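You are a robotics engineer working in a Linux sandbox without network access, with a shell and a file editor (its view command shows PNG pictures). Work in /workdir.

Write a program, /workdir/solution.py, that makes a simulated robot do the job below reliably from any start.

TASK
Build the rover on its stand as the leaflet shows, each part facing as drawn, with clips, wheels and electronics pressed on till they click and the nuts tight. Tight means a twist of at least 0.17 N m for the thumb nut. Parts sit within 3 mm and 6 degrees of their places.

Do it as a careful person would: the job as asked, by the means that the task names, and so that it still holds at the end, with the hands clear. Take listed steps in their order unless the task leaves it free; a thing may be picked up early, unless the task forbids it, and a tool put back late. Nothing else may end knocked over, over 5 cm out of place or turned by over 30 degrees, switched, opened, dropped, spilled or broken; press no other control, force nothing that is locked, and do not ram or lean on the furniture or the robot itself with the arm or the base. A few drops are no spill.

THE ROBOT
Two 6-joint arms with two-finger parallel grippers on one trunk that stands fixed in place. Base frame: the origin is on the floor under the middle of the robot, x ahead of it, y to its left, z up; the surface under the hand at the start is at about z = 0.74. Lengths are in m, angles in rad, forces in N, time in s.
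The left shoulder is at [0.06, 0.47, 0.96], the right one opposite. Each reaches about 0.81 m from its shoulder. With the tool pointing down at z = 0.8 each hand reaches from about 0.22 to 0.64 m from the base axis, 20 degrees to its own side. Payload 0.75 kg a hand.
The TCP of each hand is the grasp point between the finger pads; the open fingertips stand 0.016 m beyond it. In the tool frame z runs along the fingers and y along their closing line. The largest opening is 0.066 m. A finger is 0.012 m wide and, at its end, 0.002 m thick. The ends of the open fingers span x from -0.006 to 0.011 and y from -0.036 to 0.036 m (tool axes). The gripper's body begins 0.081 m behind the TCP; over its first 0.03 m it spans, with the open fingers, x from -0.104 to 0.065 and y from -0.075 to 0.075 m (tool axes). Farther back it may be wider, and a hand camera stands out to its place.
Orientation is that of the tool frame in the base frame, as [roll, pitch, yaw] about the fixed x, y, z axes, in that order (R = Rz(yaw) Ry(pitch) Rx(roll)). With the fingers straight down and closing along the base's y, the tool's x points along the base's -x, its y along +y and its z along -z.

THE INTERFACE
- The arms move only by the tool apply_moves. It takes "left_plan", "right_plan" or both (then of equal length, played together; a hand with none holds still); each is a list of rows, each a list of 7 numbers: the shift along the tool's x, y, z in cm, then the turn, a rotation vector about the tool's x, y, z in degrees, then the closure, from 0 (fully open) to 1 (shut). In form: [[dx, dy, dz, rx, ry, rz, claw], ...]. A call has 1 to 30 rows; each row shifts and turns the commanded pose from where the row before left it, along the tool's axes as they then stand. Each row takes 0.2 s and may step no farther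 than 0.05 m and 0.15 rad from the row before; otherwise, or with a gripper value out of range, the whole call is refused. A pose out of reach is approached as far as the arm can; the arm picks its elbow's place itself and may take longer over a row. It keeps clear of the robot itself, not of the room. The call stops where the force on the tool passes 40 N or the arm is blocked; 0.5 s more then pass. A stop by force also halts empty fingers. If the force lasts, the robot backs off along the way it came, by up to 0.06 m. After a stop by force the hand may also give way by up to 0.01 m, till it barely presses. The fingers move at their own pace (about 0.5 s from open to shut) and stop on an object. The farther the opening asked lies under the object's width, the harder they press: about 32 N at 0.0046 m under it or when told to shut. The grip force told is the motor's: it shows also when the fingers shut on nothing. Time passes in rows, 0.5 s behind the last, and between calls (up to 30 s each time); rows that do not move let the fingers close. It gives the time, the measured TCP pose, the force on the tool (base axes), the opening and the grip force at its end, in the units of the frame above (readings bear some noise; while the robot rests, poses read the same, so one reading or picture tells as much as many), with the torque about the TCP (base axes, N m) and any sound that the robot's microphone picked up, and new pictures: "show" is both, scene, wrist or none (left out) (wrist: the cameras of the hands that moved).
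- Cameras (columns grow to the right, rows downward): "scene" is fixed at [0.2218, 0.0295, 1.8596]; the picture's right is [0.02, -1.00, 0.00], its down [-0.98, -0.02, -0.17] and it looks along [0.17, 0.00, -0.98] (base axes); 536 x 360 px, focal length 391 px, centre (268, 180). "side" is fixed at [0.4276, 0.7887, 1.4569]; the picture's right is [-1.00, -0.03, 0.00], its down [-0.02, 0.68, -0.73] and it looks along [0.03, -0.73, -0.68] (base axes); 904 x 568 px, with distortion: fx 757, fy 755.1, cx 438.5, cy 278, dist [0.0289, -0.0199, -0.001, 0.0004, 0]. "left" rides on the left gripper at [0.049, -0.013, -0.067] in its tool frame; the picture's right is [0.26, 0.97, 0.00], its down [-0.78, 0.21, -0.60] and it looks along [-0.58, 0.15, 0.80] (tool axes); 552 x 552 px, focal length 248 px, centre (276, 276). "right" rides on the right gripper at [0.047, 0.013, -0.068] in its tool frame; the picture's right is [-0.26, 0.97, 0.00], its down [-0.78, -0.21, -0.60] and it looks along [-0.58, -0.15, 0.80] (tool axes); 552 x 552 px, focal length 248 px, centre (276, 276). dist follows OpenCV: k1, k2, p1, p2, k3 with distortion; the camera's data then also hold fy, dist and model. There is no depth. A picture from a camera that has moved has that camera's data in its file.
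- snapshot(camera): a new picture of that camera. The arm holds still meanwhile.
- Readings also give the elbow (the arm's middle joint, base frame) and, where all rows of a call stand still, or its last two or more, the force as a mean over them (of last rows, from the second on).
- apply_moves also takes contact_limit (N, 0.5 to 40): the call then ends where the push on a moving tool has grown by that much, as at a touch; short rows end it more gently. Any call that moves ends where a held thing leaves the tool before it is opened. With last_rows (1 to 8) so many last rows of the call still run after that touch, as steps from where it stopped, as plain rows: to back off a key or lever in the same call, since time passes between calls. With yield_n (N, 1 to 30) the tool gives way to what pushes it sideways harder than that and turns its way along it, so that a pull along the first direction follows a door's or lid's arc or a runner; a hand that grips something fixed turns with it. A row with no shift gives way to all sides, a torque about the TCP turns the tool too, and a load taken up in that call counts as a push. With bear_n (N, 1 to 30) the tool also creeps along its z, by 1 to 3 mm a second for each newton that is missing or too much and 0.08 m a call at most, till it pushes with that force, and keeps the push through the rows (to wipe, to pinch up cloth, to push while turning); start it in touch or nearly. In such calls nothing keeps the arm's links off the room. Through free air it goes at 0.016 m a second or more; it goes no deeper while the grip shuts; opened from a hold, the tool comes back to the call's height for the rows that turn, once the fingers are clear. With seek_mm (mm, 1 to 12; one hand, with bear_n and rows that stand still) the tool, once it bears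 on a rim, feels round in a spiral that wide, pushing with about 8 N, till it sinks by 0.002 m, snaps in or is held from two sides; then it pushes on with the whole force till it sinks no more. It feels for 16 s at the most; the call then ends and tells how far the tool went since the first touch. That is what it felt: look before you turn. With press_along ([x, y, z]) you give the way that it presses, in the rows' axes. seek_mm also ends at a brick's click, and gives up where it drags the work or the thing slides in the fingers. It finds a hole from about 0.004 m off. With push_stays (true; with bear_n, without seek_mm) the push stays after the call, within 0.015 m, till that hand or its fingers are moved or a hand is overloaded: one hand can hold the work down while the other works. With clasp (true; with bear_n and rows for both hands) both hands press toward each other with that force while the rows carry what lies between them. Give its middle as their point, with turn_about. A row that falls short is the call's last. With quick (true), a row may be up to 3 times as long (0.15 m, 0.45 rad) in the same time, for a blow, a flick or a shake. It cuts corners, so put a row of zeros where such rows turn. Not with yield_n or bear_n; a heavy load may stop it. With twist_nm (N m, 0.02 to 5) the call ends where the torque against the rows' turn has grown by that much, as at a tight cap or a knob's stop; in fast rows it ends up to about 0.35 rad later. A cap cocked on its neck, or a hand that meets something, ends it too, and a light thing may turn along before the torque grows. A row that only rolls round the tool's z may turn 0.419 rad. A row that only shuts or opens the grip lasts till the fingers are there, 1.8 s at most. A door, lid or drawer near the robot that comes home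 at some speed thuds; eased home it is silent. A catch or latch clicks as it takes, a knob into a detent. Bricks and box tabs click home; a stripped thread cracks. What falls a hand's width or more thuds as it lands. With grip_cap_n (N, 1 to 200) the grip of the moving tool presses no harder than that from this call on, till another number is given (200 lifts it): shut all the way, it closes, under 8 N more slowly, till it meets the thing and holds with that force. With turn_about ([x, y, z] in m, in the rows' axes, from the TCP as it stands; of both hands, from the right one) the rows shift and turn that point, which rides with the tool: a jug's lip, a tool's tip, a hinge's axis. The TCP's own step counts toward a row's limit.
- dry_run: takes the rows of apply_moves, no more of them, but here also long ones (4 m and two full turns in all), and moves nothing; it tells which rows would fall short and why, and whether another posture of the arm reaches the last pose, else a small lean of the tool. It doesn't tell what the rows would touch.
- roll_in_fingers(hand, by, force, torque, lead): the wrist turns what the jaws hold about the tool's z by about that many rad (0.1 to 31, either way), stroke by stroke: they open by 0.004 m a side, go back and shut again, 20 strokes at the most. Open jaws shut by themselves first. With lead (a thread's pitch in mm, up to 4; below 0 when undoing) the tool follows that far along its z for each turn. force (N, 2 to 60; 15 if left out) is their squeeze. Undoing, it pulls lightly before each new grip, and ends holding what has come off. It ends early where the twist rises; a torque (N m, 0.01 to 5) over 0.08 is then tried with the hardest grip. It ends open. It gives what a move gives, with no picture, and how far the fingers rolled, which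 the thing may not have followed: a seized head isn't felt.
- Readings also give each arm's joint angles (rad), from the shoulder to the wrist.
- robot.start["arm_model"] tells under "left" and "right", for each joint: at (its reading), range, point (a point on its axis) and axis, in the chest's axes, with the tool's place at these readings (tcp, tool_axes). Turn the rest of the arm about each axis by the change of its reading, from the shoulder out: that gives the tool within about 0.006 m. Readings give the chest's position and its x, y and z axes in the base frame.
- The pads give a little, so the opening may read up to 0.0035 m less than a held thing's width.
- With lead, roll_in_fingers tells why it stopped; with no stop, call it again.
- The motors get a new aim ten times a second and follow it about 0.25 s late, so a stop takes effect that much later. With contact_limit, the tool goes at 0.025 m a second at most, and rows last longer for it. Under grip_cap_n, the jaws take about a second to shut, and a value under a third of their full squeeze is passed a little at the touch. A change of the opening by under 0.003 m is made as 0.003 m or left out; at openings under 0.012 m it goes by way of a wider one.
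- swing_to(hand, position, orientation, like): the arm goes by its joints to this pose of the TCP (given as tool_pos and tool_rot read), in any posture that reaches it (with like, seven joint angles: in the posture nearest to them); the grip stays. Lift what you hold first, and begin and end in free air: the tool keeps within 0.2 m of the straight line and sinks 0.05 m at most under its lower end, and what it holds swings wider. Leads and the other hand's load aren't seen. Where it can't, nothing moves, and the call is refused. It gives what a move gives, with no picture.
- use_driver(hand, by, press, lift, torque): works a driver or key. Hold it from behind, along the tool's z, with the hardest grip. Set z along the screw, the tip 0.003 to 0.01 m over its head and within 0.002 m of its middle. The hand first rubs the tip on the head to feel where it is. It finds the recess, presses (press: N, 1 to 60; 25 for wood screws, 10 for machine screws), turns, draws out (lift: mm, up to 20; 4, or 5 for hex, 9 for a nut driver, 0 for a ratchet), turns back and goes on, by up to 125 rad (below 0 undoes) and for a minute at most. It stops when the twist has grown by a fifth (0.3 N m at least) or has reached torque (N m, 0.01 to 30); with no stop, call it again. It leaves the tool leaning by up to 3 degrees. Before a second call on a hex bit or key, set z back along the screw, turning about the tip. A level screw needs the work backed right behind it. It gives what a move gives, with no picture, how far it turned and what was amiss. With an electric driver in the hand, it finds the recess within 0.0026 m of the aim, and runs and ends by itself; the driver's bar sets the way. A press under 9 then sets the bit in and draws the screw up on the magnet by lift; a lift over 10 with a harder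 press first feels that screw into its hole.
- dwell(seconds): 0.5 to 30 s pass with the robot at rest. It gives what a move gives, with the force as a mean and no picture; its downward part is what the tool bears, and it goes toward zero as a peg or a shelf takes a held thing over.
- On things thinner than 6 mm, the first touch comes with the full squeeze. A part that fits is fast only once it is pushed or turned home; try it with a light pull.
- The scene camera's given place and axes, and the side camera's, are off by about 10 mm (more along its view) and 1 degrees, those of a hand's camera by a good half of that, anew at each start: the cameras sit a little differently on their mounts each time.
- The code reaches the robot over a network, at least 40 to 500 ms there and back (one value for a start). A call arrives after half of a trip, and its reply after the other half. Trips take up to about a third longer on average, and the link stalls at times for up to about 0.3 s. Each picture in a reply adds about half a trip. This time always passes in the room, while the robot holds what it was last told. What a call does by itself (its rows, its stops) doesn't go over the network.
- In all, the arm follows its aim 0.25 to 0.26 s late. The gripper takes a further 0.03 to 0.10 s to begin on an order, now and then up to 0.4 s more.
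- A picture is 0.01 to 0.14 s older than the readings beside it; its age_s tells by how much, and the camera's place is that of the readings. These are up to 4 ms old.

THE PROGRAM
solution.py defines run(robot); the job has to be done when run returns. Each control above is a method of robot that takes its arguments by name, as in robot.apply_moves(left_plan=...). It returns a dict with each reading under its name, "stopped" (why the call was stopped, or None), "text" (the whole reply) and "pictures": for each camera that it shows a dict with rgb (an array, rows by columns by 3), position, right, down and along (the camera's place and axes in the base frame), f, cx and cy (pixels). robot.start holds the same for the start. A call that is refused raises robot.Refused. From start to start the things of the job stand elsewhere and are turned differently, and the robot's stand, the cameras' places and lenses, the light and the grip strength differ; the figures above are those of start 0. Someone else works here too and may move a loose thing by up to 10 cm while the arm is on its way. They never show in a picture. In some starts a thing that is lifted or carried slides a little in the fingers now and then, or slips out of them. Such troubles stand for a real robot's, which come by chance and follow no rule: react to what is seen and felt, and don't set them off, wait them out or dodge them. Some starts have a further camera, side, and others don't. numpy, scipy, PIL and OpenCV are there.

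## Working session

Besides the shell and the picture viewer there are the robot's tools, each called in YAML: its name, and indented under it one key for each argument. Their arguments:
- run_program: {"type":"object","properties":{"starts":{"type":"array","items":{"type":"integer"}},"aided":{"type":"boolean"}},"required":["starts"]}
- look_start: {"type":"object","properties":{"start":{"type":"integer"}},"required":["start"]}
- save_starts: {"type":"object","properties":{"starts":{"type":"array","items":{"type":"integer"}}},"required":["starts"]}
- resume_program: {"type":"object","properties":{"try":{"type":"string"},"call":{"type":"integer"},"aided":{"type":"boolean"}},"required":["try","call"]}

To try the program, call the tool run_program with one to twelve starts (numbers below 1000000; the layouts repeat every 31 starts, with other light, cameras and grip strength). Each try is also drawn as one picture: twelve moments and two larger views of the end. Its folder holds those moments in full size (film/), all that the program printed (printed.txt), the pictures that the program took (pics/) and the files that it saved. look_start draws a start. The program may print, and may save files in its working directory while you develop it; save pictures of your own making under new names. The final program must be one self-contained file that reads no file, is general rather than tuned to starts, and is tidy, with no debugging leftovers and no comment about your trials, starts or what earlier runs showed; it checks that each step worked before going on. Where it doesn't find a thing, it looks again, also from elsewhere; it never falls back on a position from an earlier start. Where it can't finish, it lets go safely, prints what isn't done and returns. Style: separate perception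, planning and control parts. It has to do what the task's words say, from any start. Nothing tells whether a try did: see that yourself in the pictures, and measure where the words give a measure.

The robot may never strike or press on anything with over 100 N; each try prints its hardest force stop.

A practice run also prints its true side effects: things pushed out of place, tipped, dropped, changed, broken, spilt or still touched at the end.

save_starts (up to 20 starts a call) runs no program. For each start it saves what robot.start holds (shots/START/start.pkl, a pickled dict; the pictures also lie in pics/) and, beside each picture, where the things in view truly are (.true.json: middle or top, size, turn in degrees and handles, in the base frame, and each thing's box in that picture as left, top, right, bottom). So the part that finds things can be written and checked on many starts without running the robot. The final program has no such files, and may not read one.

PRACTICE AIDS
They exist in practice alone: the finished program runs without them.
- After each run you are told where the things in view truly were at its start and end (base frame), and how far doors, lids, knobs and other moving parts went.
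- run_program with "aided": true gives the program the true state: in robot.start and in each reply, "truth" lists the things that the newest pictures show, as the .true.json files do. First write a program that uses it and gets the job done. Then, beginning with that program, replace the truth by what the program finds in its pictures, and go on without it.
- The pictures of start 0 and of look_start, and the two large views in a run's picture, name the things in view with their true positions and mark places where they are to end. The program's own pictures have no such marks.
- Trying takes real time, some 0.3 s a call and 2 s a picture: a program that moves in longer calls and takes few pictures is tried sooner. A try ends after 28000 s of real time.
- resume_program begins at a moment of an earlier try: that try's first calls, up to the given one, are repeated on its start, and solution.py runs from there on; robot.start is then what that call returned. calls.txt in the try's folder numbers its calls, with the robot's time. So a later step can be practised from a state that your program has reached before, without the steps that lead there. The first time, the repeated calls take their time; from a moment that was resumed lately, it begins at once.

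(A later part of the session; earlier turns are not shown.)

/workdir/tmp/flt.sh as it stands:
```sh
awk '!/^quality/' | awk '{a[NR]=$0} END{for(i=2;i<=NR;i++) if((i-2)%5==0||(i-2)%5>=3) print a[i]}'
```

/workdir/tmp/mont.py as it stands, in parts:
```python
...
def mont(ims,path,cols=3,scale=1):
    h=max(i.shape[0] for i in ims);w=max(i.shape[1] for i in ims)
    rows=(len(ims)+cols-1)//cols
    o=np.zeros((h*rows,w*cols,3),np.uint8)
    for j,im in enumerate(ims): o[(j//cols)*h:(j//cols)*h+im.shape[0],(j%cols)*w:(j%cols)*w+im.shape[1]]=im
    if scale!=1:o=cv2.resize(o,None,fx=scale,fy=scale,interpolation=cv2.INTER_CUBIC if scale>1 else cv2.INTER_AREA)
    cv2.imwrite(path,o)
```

View /workdir/tmp/a.png

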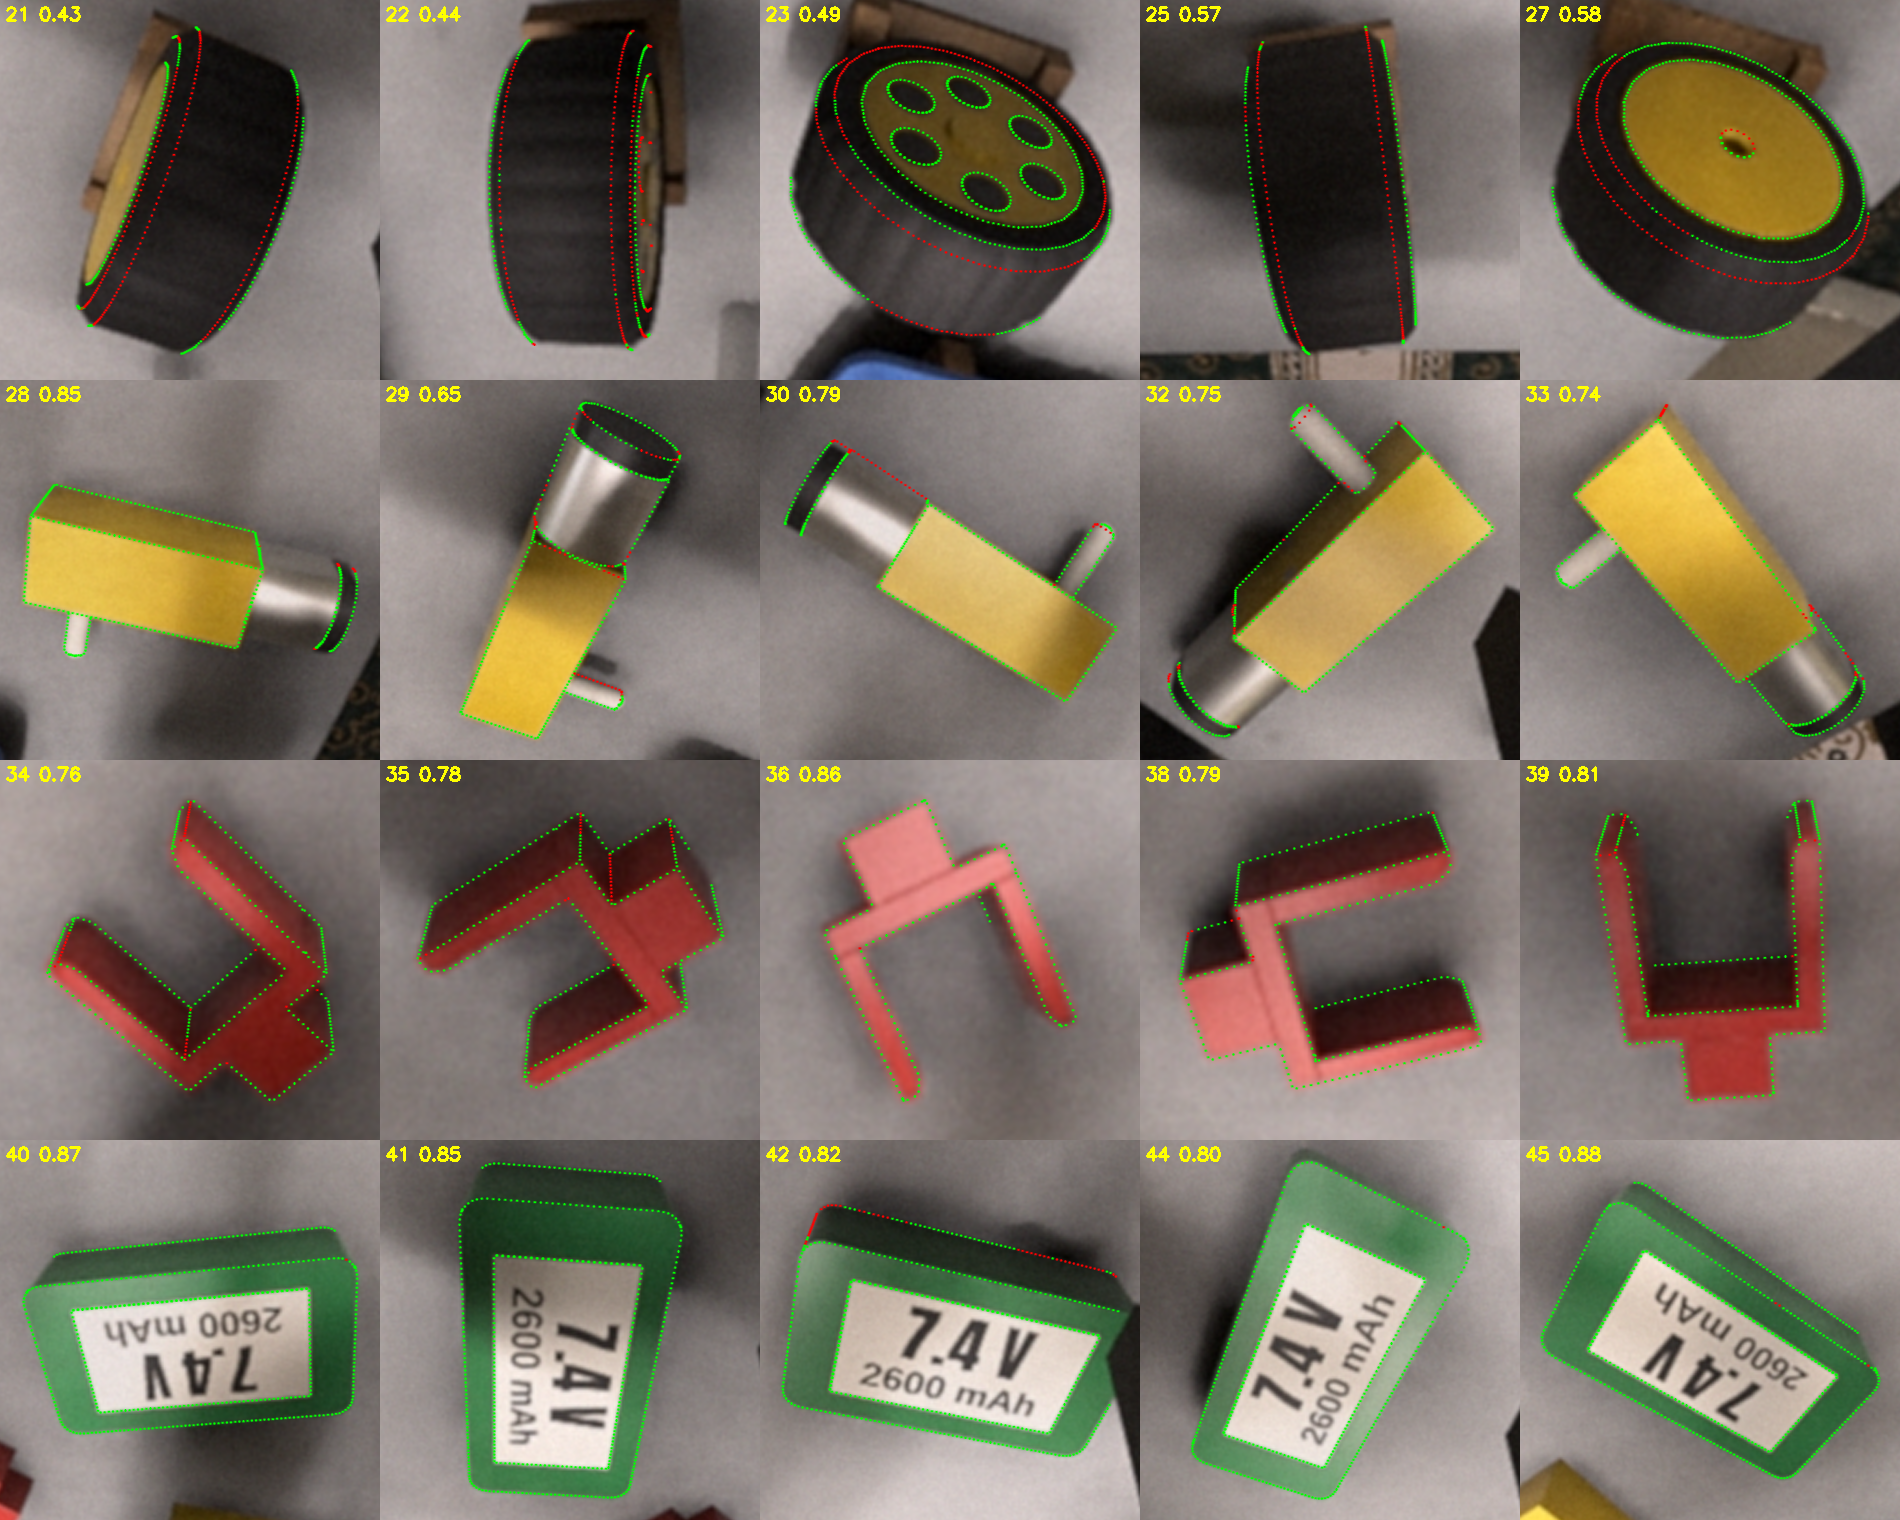

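```bash
cd /workdir; python3 tmp/f2.py stand beacon board sensor nut | sh tmp/flt.sh; ls runs tmp pics; cat dev/xlib.py dev/x2.py
```

```text
stand 0.8623137474060059 0.33223097434705473 [425.09 -53.65 740.57] [ -3.69  -3.87 -89.43]
stand w=26.40 y0=-45.50(~0.2) y1=73.81(~0.3) h=42.60(~0.2) w2=42.49 y2=-34.80(~0.2) y3=63.93(~0.3) r1=1.87 r2=3.57 yb=62.57(~0.3) z1=9.09(~1.7) z2=11.06(~1.7) c=0.14(~1.7) cr=1.05(~3.0) sr=3.12 sx=34.85 sy0=-25.36(~0.2) sy1=53.86(~0.3)
[425.83 -51.23 740.53] [-0.    0.07  1.  ]
beacon 0.6368894577026367 0.5612142770972868 [ 312.62 -375.24  750.55] [87.3  38.44 38.32]
beacon r=10.67 z1=8.94 r2=10.17 z2=24.75(~0.2) r3=6.28(~2.0) z3=26.58(~0.8) pr=3.68 pc=1.37(~1.0) pc2=0.82(~0.4) pz=8.10(~0.4)
[ 312.66 -375.28  750.92] [ 0.75 -0.66 -0.06]
board 1.0362799167633057 0.3785278607225799 [ 414.13 -536.36  740.18] [ -0.04  -0.93 115.99]
board a=26.68 b=34.03 r=3.30(~0.3) ux=7.12 uy0=19.87 uy1=34.07 uz=12.03 cx=6.92 cy=-2.00 hx0=21.52 hx1=26.60 hy0=-22.02 hy1=21.98 hz=10.08 hr=1.89 x0=21.03 y0=-28.02 x1=21.00 y1=28.03 kr=2.38 kz=4.71(~0.2) kx0=-5.27 kx1=-10.83 ky=-23.97 qx0=1.42 qx1=13.29(~0.2) qy0=-26.62 qy1=-21.32 qz=8.25(~0.2)
[ 414.17 -536.27  739.57] [-0.01 -0.    1.  ]
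sensor 1.0259242057800293 0.5274802416214746 [ 529.71 -480.77  753.24] [89.03 10.57 11.83]
sensor a=22.59 y0=0.13 y1=0.40 z0=5.05 z1=26.12 ca=14.08 ch=1.49 cz0=9.98 cz1=21.13 ha=8.04 hy=2.09 ba=6.04 by=1.10 bz=7.95 bc=0.71(~0.2) er=7.99(~0.2) ey=-13.12(~0.4) ex=12.83(~0.3) ez=15.43(~0.2)
[ 529.59 -480.31  753.57] [ 0.25 -0.97  0.01]
nut 0.2682225704193115 0.5105786914553655 [ 572.33 -435.57  738.76] [  -0.05   -0.38 -108.51]
nut r=12.04 hr=2.75
[ 572.33 -435.52  738.72] [-0. -0.  1.]
pics:

runs:
002_start1
004_start0
005_start23
006_start23
007_start23
007_start4
007_start9
008_start23

tmp:
a.png
a0.png
a1.png
a2.png
b.png
bp.py
f1.py
f2.py
flt.sh
fr.py
k.py
lst.py
lst2.py
mont.py
rect.py
scenes0.png
scenes1.png
scenes2.png
scenes3.png
tri.py
v.py
import numpy as np, pickle, time
from scipy.spatial.transform import Rotation as Rot
np.set_printoptions(precision=4,suppress=True,linewidth=200)
def unit(v):
    v=np.asarray(v,float);return v/np.linalg.norm(v)
def rotv(v): return Rot.from_rotvec(v).as_matrix()
def logr(R): return Rot.from_matrix(R).as_rotvec()
def Rz(a): return rotv([0,0,a])
def Ry(a): return rotv([0,a,0])
def Rx(a): return rotv([a,0,0])
SH={'left':np.array([0.06,0.47,0.96]),'right':np.array([0.06,-0.47,0.96])}
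def ik(h,p,R):
    w=np.asarray(p)-0.2*R[:,2]-SH[h]
    q1=np.arctan2(w[1],w[0]);r=np.hypot(w[0],w[1]);d=np.linalg.norm(w)
    a=np.hypot(.3,.0596);b=.3;off=np.arctan2(.0596,.3)
    if d>a+b-0.002: return None
    e=np.arccos(np.clip((d*d-a*a-b*b)/(2*a*b),-1,1))
    q3=e+off
    q2=np.arctan2(r,w[2])-np.arctan2(b*np.sin(e),a+b*np.cos(e))-off
    M=(Rz(q1)@Ry(q2+q3)).T@R
    q5=np.arccos(np.clip(M[2,2],-1,1));q4=np.arctan2(M[1,2],M[0,2]);q6=np.arctan2(M[2,1],-M[2,0])
    return np.array([q1,q2,q3,q4,q5,q6])
def pose(r,h): return np.array(r[h+'_tool_pos']),Rot.from_euler('xyz',r[h+'_tool_rot']).as_matrix()
class A:
    def __init__(s,robot,h):
        s.robot=robot;s.h=h;s.p,s.R=pose(robot.start,h);s.c=0
        cam=robot.start['pictures'].get(h)
        sg=1 if h=='left' else -1
        Rc=np.array([[0.26*sg,0.97,0],[-0.78,0.21*sg,-0.6],[-0.58,0.15*sg,0.8]]).T;s.pc=np.array([0.049,-0.013*sg,-0.067])
        U,_,V=np.linalg.svd(Rc);s.Rc=U@V
    def go(s,p,R,c=None,hold=0,step=0.04,**k):
        p=np.array(p,float)
        if c is not None: s.c=c
        if ik(s.h,p,R) is None: print('unreachable',p);return None
        rv=logr(s.R.T@R)
        n=int(max(1,np.ceil(np.linalg.norm(p-s.p)/step),np.ceil(np.linalg.norm(rv)/0.14)))
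        rows=[];Rc=s.R
        for i in range(n):
            rows.append(list(Rc.T@(p-s.p)/n*100)+list(np.degrees(rv/n))+[s.c]);Rc=Rc@rotv(rv/n)
        rows+=[[0]*6+[s.c]]*hold
        while len(rows)>30:
            s.robot.apply_moves(**{s.h+'_plan':rows[:30]});rows=rows[30:]
        r=s.robot.apply_moves(**{s.h+'_plan':rows},**k)
        s.p,s.R=p,R
        q,Q=pose(r,s.h)
        print(s.h,'cmd',p.round(4),'err mm',((q-p)*1000).round(1),'deg',np.degrees(logr(Q@R.T)).round(2),r['stopped'],r[s.h+'_ft_force'],r[s.h+'_width'],r['time_s'])
        s.last=r
        return r
    def lookpose(s,t,d,dist,roll=0):
        d=unit(d)
        right=unit(np.cross(d,[0,0,-1.]));down=np.cross(d,right)
        R=np.array([right,down,d]).T@Rz(roll)@s.Rc.T
        return np.array(t)-d*dist-R@s.pc,R
def fk(h,q):
    R=Rz(q[0])@Ry(q[1]);p=SH[h]+R@[0.0596,0,0.3]
    R=R@Ry(q[2]);p=p+R@[0,0,0.3]
    R=R@Rz(q[3])@Ry(q[4])@Rz(q[5]);return p+R@[0,0,0.2],R
def qread(r,h):
    q=np.array(r[h+'_joint angles'])[[0,1,3,4,5,6]]
    return q*([-1,1,1,-1,1,-1] if h=='left' else 1)
def toolR(h,p,tilt,roll,az=0):
    d=np.asarray(p)-SH[h];a=np.arctan2(d[1],d[0])+np.radians(az)
    return Rz(a)@Ry(np.pi-np.radians(tilt))@Rz(np.radians(roll))
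def goq(s,q,hold=0,nmin=1,c=None,**k):
    if c is not None: s.c=c
    q0=ik(s.h,s.p,s.R);n=nmin
    while True:
        P=[(s.p,s.R)]+[fk(s.h,q0+(q-q0)*(i+1)/n) for i in range(n)]
        rows=[list(a[1].T@(b[0]-a[0])*100)+list(np.degrees(logr(a[1].T@b[1])))+[s.c] for a,b in zip(P,P[1:])]
        rr=np.array(rows)
        if np.linalg.norm(rr[:,:3],axis=1).max()<4.5 and np.linalg.norm(rr[:,3:6],axis=1).max()<8.3:break
        n+=1
    rows+=[[0]*6+[s.c]]*hold
    while len(rows)>30:
        s.robot.apply_moves(**{s.h+'_plan':rows[:30]});rows=rows[30:]
    r=s.robot.apply_moves(**{s.h+'_plan':rows},**k)
    s.p,s.R=P[-1]
    if r['stopped'] or 'out of reach' in r['text']: print(r['text']);s.p,s.R=pose(r,s.h)
    return r
A.goq=goq
def run(robot):
    L=A(robot,'left');Rr=A(robot,'right')
    def home(H):
        p=[0.25,0.45*(1 if H.h=='left' else -1),1.0];H.goq(ik(H.h,p,toolR(H.h,p,0,0)))
    home(Rr)
    log=[]
    def look(H,name,t,views,zmin,zb=0.84):
        for (tilt,roll,az,dist) in views:
            R=toolR(H.h,t,tilt,roll,az)
            d=R@unit(np.array([0,0,0.016])-H.pc)
            for dd in np.arange(dist,0.4,0.005):
                p=np.array(t)-d*dd-R@H.pc
                pts=np.array([[x,y,z] for x,y,z in [(0,.036,.016),(0,-.036,.016),(.065,.075,-.081),(.065,-.075,-.081),(-.104,.075,-.081),(-.104,-.075,-.081)]])@R.T+p
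                if pts[0:2,2].min()>zmin and pts[2:,2].min()>zb:break
            q=ik(H.h,p,R)
            if q is None or q[4]<0.25 or q[4]>2.1 or abs(q[5])>3: continue
            for pp,RR in [(H.p,H.R),(p,R)]:
                if np.linalg.norm(H.p-p)>0.05 and pp[2]<0.87:
                    qq=ik(H.h,[pp[0],pp[1],0.87],RR)
                    if qq is not None: H.goq(qq)
            r=H.goq(q,hold=1,show='wrist')
            log.append((name,H.h,{k:v for k,v in r.items()}))
    V=lambda d:[(0,-160,0,d),(0,-80,0,d),(-25,0,0,d),(0,0,0,d),(25,0,0,d),(0,80,0,d),(0,160,0,d)]
    look(L,'chassis',[0.357,0.157,0.76],V(0.17),0.845)
    look(L,'chassis',[0.40,0.157,0.76],V(0.13),0.84)
    look(L,'chassis',[0.31,0.157,0.76],V(0.13),0.84)
    look(L,'wheel',[0.258,0.294,0.776],[(0,-60,0,.12),(15,-30,0,.12),(15,30,0,.12),(0,60,0,.12),(0,150,0,.12),(-20,150,0,.12),(-20,-150,0,.12)],0.825)
    look(L,'motor',[0.238,0.063,0.751],V(0.10),0.785)
    look(L,'clip',[0.335,0.048,0.748],V(0.10),0.785)
    look(L,'battery',[0.28,-0.018,0.75],V(0.11),0.785)
    L.goq(ik('left',L.p+[0,0.05,0.1],L.R))
    home(L)
    look(Rr,'stand',[0.436,-0.055,0.77],V(0.14),0.81)
    look(Rr,'deck',[0.465,-0.215,0.767],V(0.14),0.815)
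    look(Rr,'beacon',[0.319,-0.386,0.75],V(0.10),0.78)
    look(Rr,'board',[0.413,-0.544,0.745],V(0.10),0.775,0.8)
    look(Rr,'sensor',[0.528,-0.498,0.748],V(0.10)+[(45,0,0,.1),(40,0,40,.1),(40,0,-40,.1)],0.775,0.77)
    look(Rr,'nut',[0.568,-0.437,0.746],V(0.1)[2:5],0.775,0.8)
    look(Rr,'holder',[0.394,-0.403,0.75],V(0.13)[1:4],0.79)
    Rr.goq(ik('right',Rr.p+[0,0.0,0.1],Rr.R))
    pickle.dump(log,open('log.pkl','wb'))
```

View /workdir/tmp/a.png

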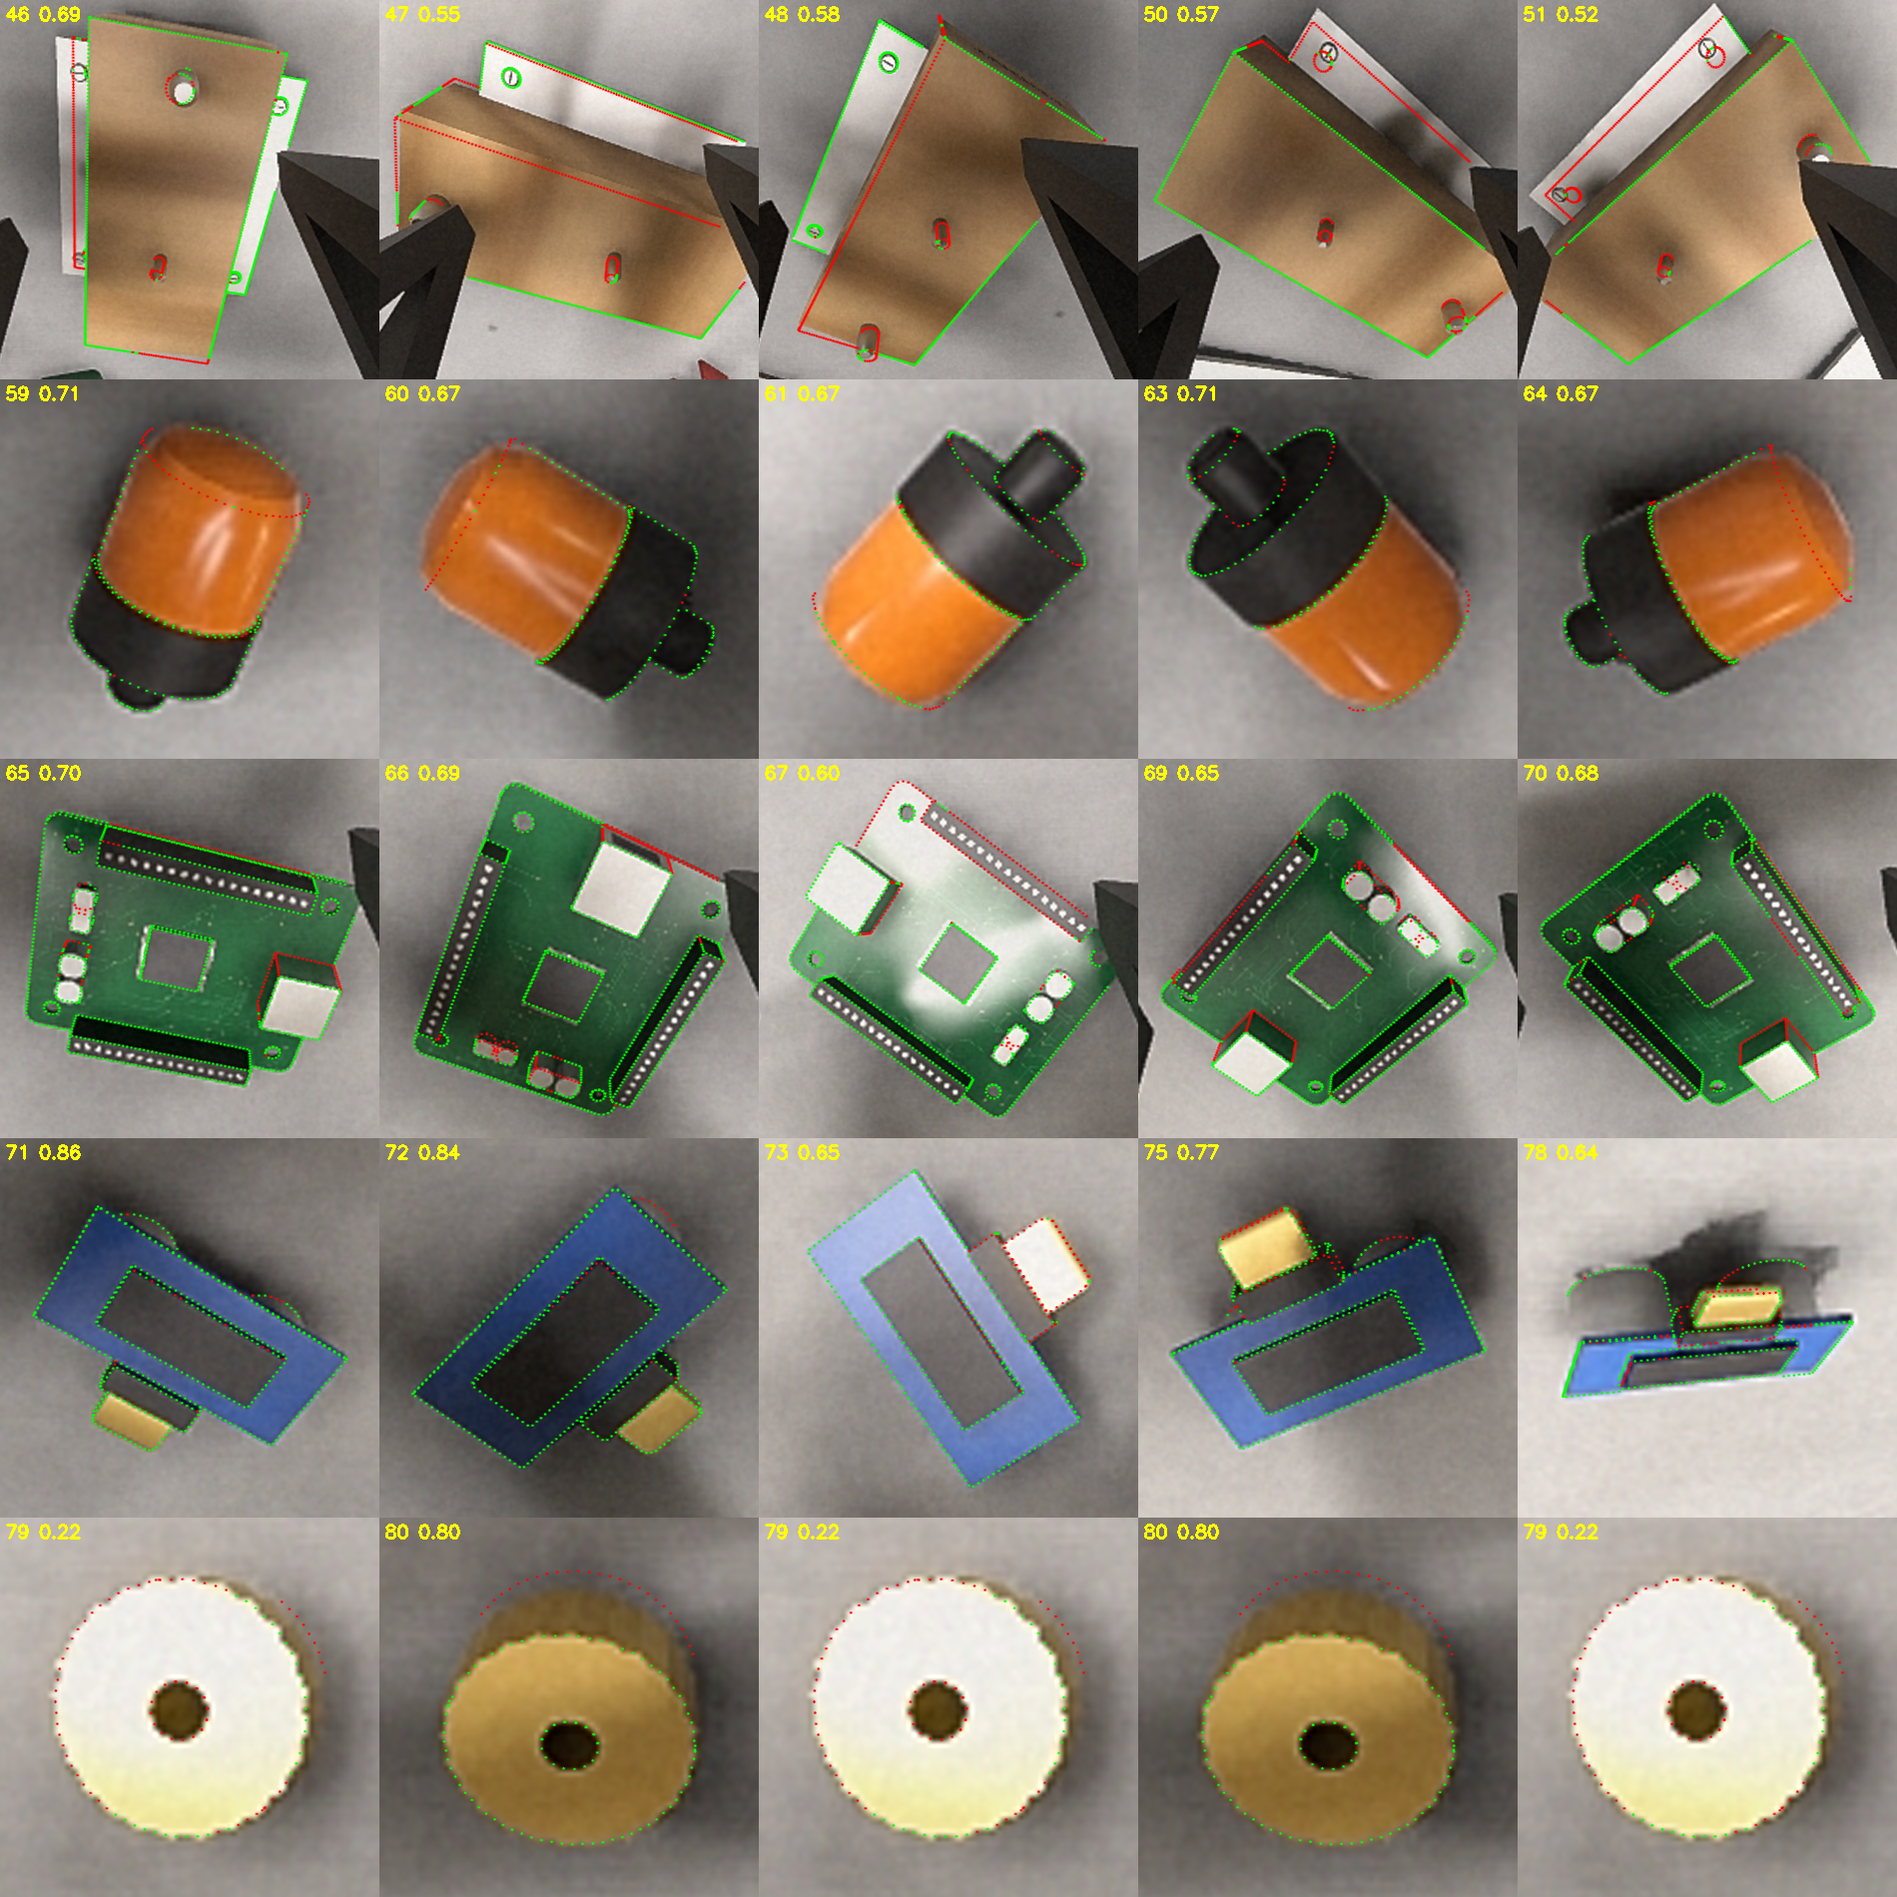

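```bash
cd /workdir; ls runs/005_start23 runs/005_start23/pics runs/004_start0 runs/004_start0/pics| head -60; cat tmp/v.py tmp/mont.py tmp/rect.py tmp/tri.py; python3 tmp/v.py 008_start23 "[46,47,48,49,50,51]" "(0,0,552,552,1.15,3)"
```

```text
runs/004_start0:
calls.txt
film
film.png
pics
printed.txt
solution.py

runs/004_start0/pics:
000_left.json
000_left.png
000_right.json
000_right.png
000_scene.json
000_scene.png
000_side.json
000_side.png
001_left.json
001_left.png
002_left.json
002_left.png
003_left.json
003_left.png
004_left.json
004_left.png
006_left.json
006_left.png
007_left.json
007_left.png
008_left.json
008_left.png
009_left.json
009_left.png
011_left.json
011_left.png
012_left.json
012_left.png
013_left.json
013_left.png
014_left.json
014_left.png

runs/005_start23:
calls.txt
film
film.png
pics
printed.txt
solution.py

runs/005_start23/pics:
000_left.json
000_left.png
000_right.json
000_right.png
000_scene.json
000_scene.png
000_side.json
000_side.png
002_left.json
import pickle,sys,cv2
from mont import *
log=pickle.load(open(sys.argv[1]+'/log.pkl','rb'))
if len(sys.argv)<3: print([(i,n) for i,(n,h,r) in enumerate(log) if i==0 or log[i-1][0]!=n],len(log));sys.exit()
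x0,y0,x1,y1,sc,cols=eval(sys.argv[3])
ims=[]
for i in eval(sys.argv[2]):
    n,h,r=log[i]
    im=r['pictures'][h]['rgb'][y0:y1,x0:x1,::-1].copy();im=cv2.resize(im,None,fx=sc,fy=sc,interpolation=cv2.INTER_CUBIC);cv2.putText(im,str(i),(5,25),0,0.8,(0,255,255),2);ims.append(im)
mont(ims,'tmp/a.png',cols)
import cv2,numpy as np
def mont(ims,path,cols=3,scale=1):
    h=max(i.shape[0] for i in ims);w=max(i.shape[1] for i in ims)
    rows=(len(ims)+cols-1)//cols
    o=np.zeros((h*rows,w*cols,3),np.uint8)
    for j,im in enumerate(ims): o[(j//cols)*h:(j//cols)*h+im.shape[0],(j%cols)*w:(j%cols)*w+im.shape[1]]=im
    if scale!=1:o=cv2.resize(o,None,fx=scale,fy=scale,interpolation=cv2.INTER_CUBIC if scale>1 else cv2.INTER_AREA)
    cv2.imwrite(path,o)
import sys,pickle,cv2,numpy as np
sys.path.insert(0,'src');sys.path.insert(0,'tmp')
from a_geometry import *
from mont import mont
log=pickle.load(open('runs/008_start23/log.pkl','rb'))
def cam(i):
    n,h,r=log[i];c=r['pictures'][h]
    return c,pose(np.array(c['position'])*1000,orthonormal(np.array([c['right'],c['down'],c['along']]).T))
def ortho(i,T,z,hx,hy,sc,C=None):
    c,C0=cam(i)
    if C is None:C=C0
    x,y=np.meshgrid(np.arange(-hx,hx,1/sc),np.arange(hy,-hy,-1/sc))
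    P=apply(inv(C)@T,np.stack([x,y,x*0+z],-1))
    u=(P[...,0]/P[...,2]*c['f']+c['cx']-.5).astype('f4');v=(P[...,1]/P[...,2]*c['f']+c['cy']-.5).astype('f4')
    im=cv2.remap(c['rgb'][...,::-1].copy(),u,v,cv2.INTER_CUBIC)
    for k in range(-200,200,10):
        for (a,b) in [((k+hx)*sc,None),(None,(hy-k)*sc)]:
            col=(0,255,255) if k==0 else (255,255,255)
            if a is not None: im[::6,int(a):int(a)+1]=col if 0<=a else im[::6,int(a):int(a)+1]
            elif 0<=b: im[int(b):int(b)+1,::6]=col
    cv2.putText(im,str(i),(5,25),0,0.8,(0,255,255),2)
    return im
if __name__=='__main__':
    T=pose([357,157,743],rot([0,0,-92*DEG]))
    mont([ortho(i,T,14,80,110,3) for i in [0,2,5,9]],'tmp/a.png',4)
import pickle,numpy as np
st=pickle.load(open('shots/0/start.pkl','rb'))
def ray(c,u,v):
    d=np.array(c['along'])+np.array(c['right'])*(u-c['cx'])/c['f']+np.array(c['down'])*(v-c['cy'])/c['f']
    return np.array(c['position']),d/np.linalg.norm(d)
def tri(rs):
    A=sum(np.eye(3)-np.outer(d,d) for p,d in rs);b=sum((np.eye(3)-np.outer(d,d))@p for p,d in rs)
    return np.linalg.solve(A,b)
P=st['pictures']
print(tri([ray(P['scene'],150,70),ray(P['side'],119,516)]))
print(tri([ray(P['scene'],288,93),ray(P['side'],257,245)]))
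print(tri([ray(P['right'],376,511),ray(P['side'],98,65)]))Traceback (most recent call last):
  File "/workdir/tmp/v.py", line 3, in <module>
    log=pickle.load(open(sys.argv[1]+'/log.pkl','rb'))
                    ~~~~^^^^^^^^^^^^^^^^^^^^^^^^^^^^^
FileNotFoundError: [Errno 2] No such file or directory: '008_start23/log.pkl'
```

View /workdir/tmp/a.png

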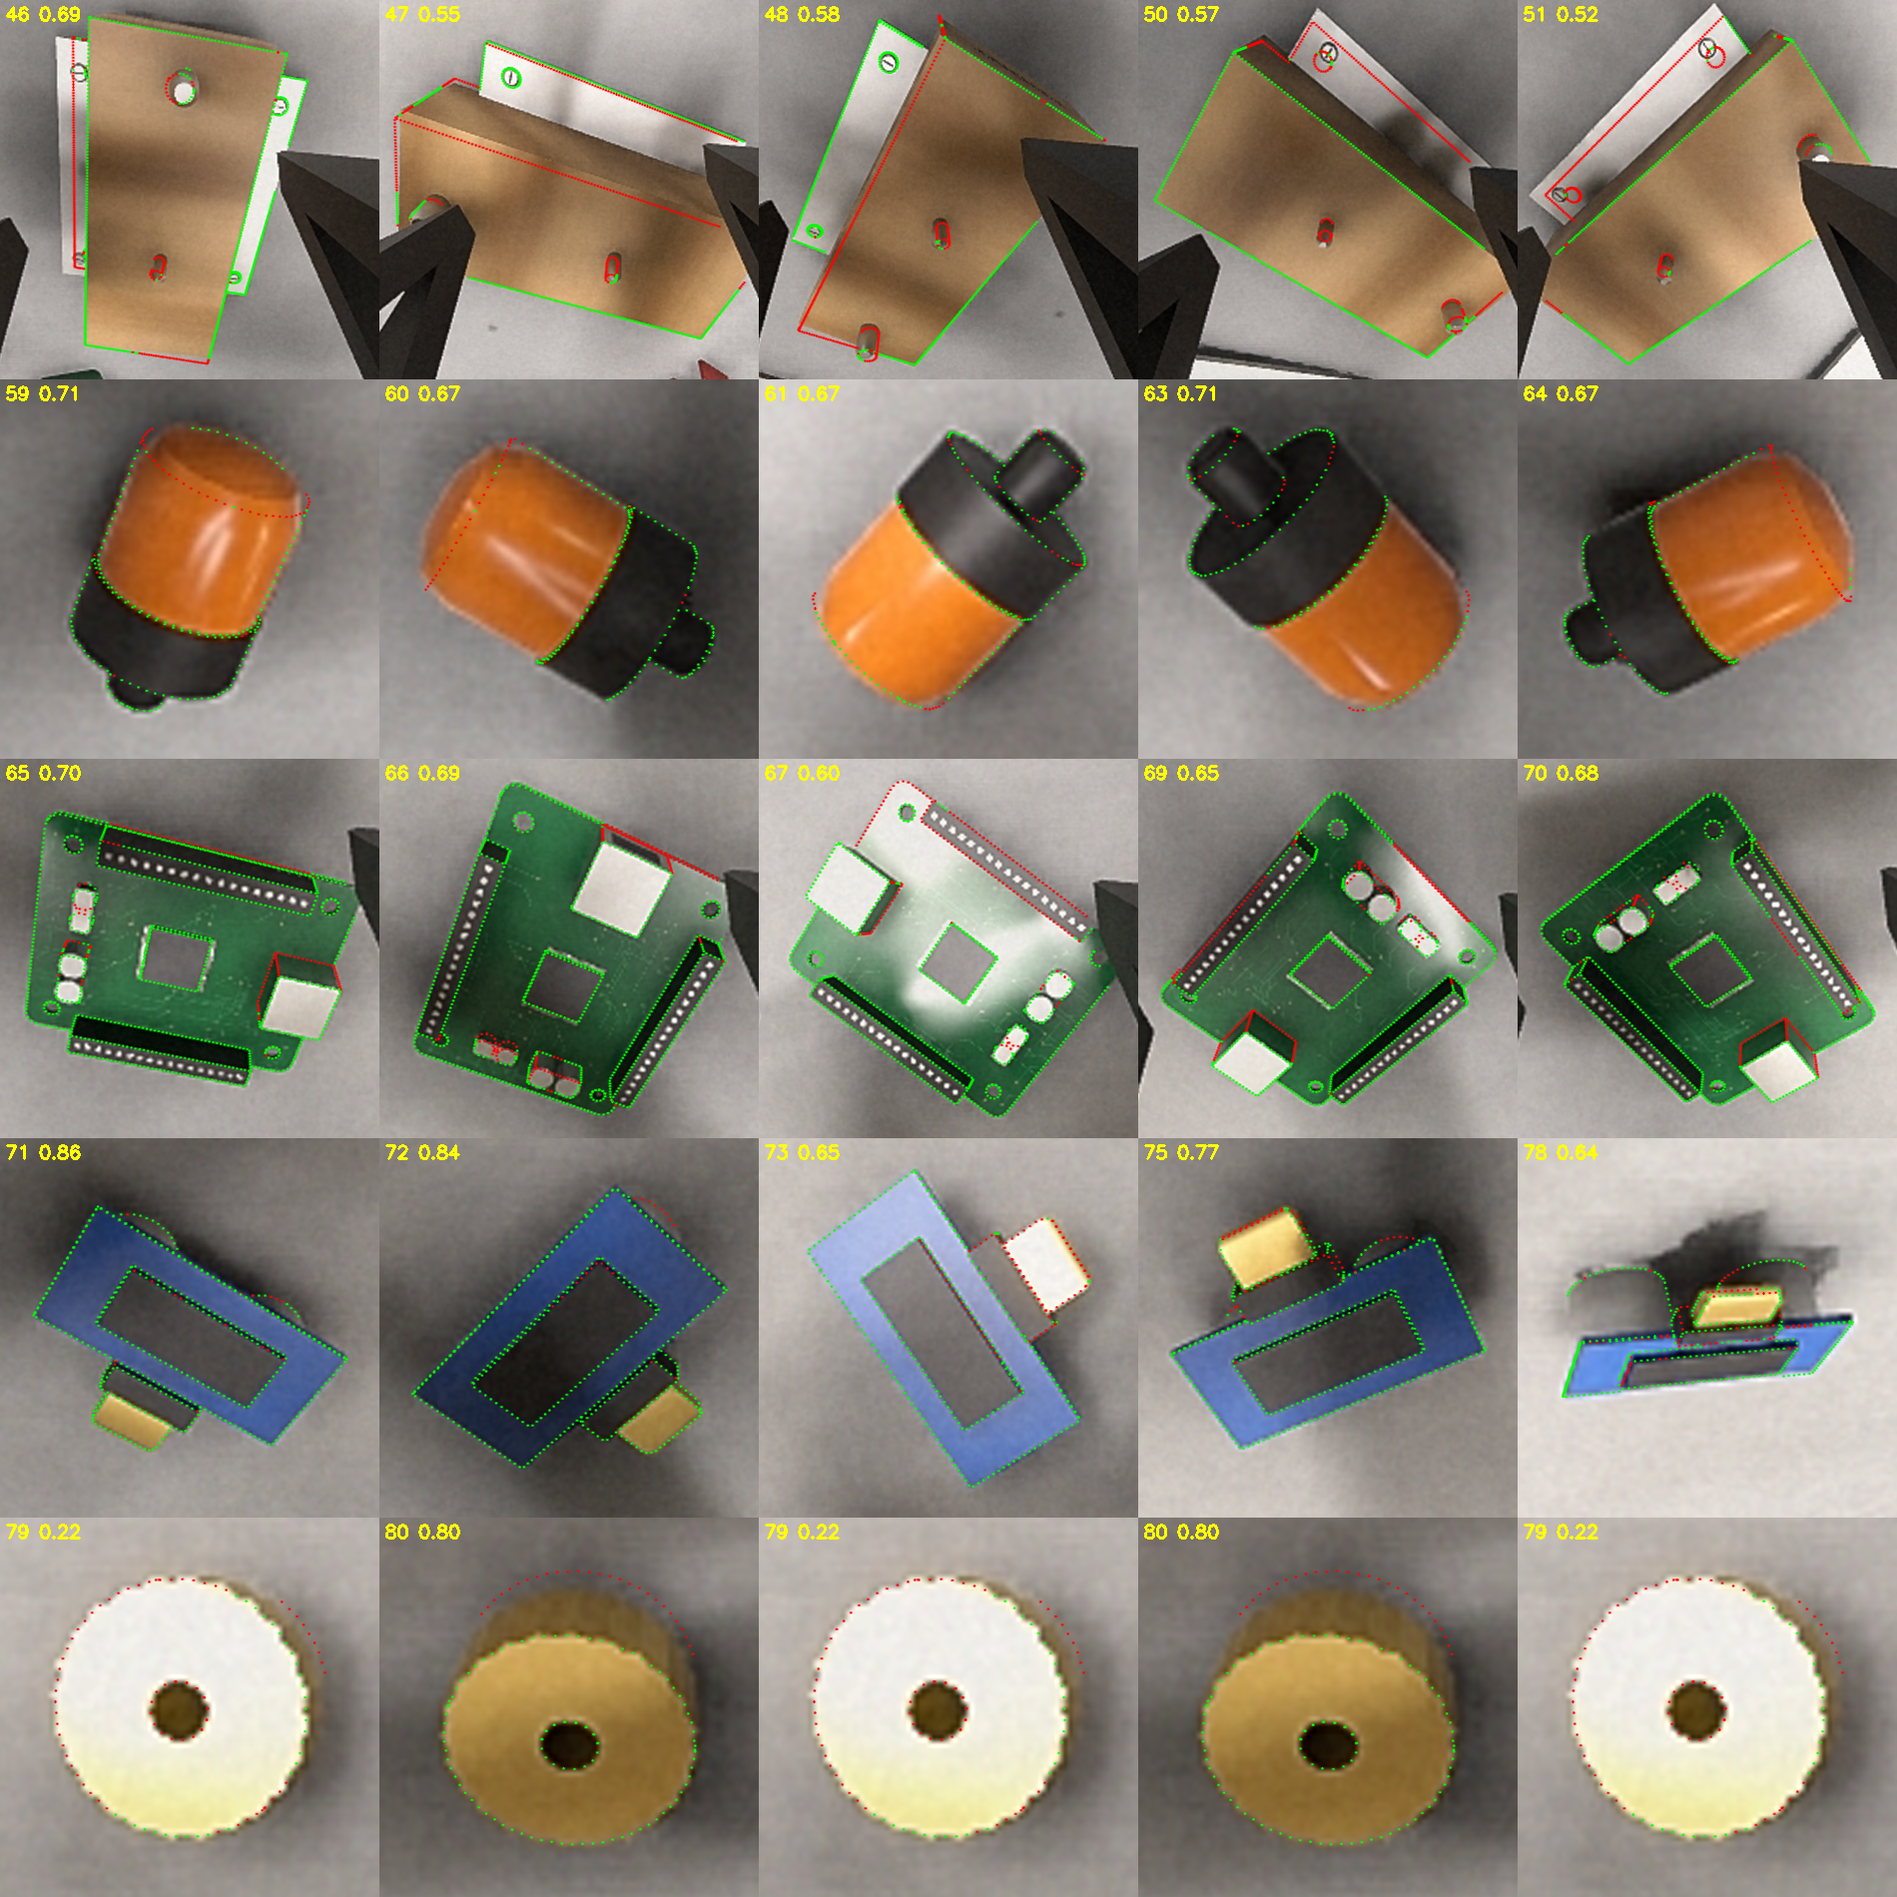

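```bash
cd /workdir; python3 tmp/v.py runs/008_start23 "[46,47,48,49,50,51]" "(0,0,552,552,1,3)"; ls runs/005_start23/pics | grep png | tr '\n' ' '; python3 - <<'E'
import cv2,glob,sys
sys.path.insert(0,'tmp')
from mont import mont
fs=sorted(glob.glob('runs/005_start23/pics/0*_left.png')+glob.glob('runs/005_start23/pics/0*_right.png'))[2:]
ims=[cv2.putText(cv2.imread(f),f[-13:-4],(5,40),0,1.5,(0,255,255),3) for f in fs]
mont(ims,'tmp/b.png',6,0.35)
E
```

```text
000_left.png 000_right.png 000_scene.png 000_side.png 002_left.png 003_left.png 005_left.png 006_left.png 007_left.png 008_left.png 010_left.png 013_right.png 014_right.png 015_right.png 017_right.png 018_right.png 
```

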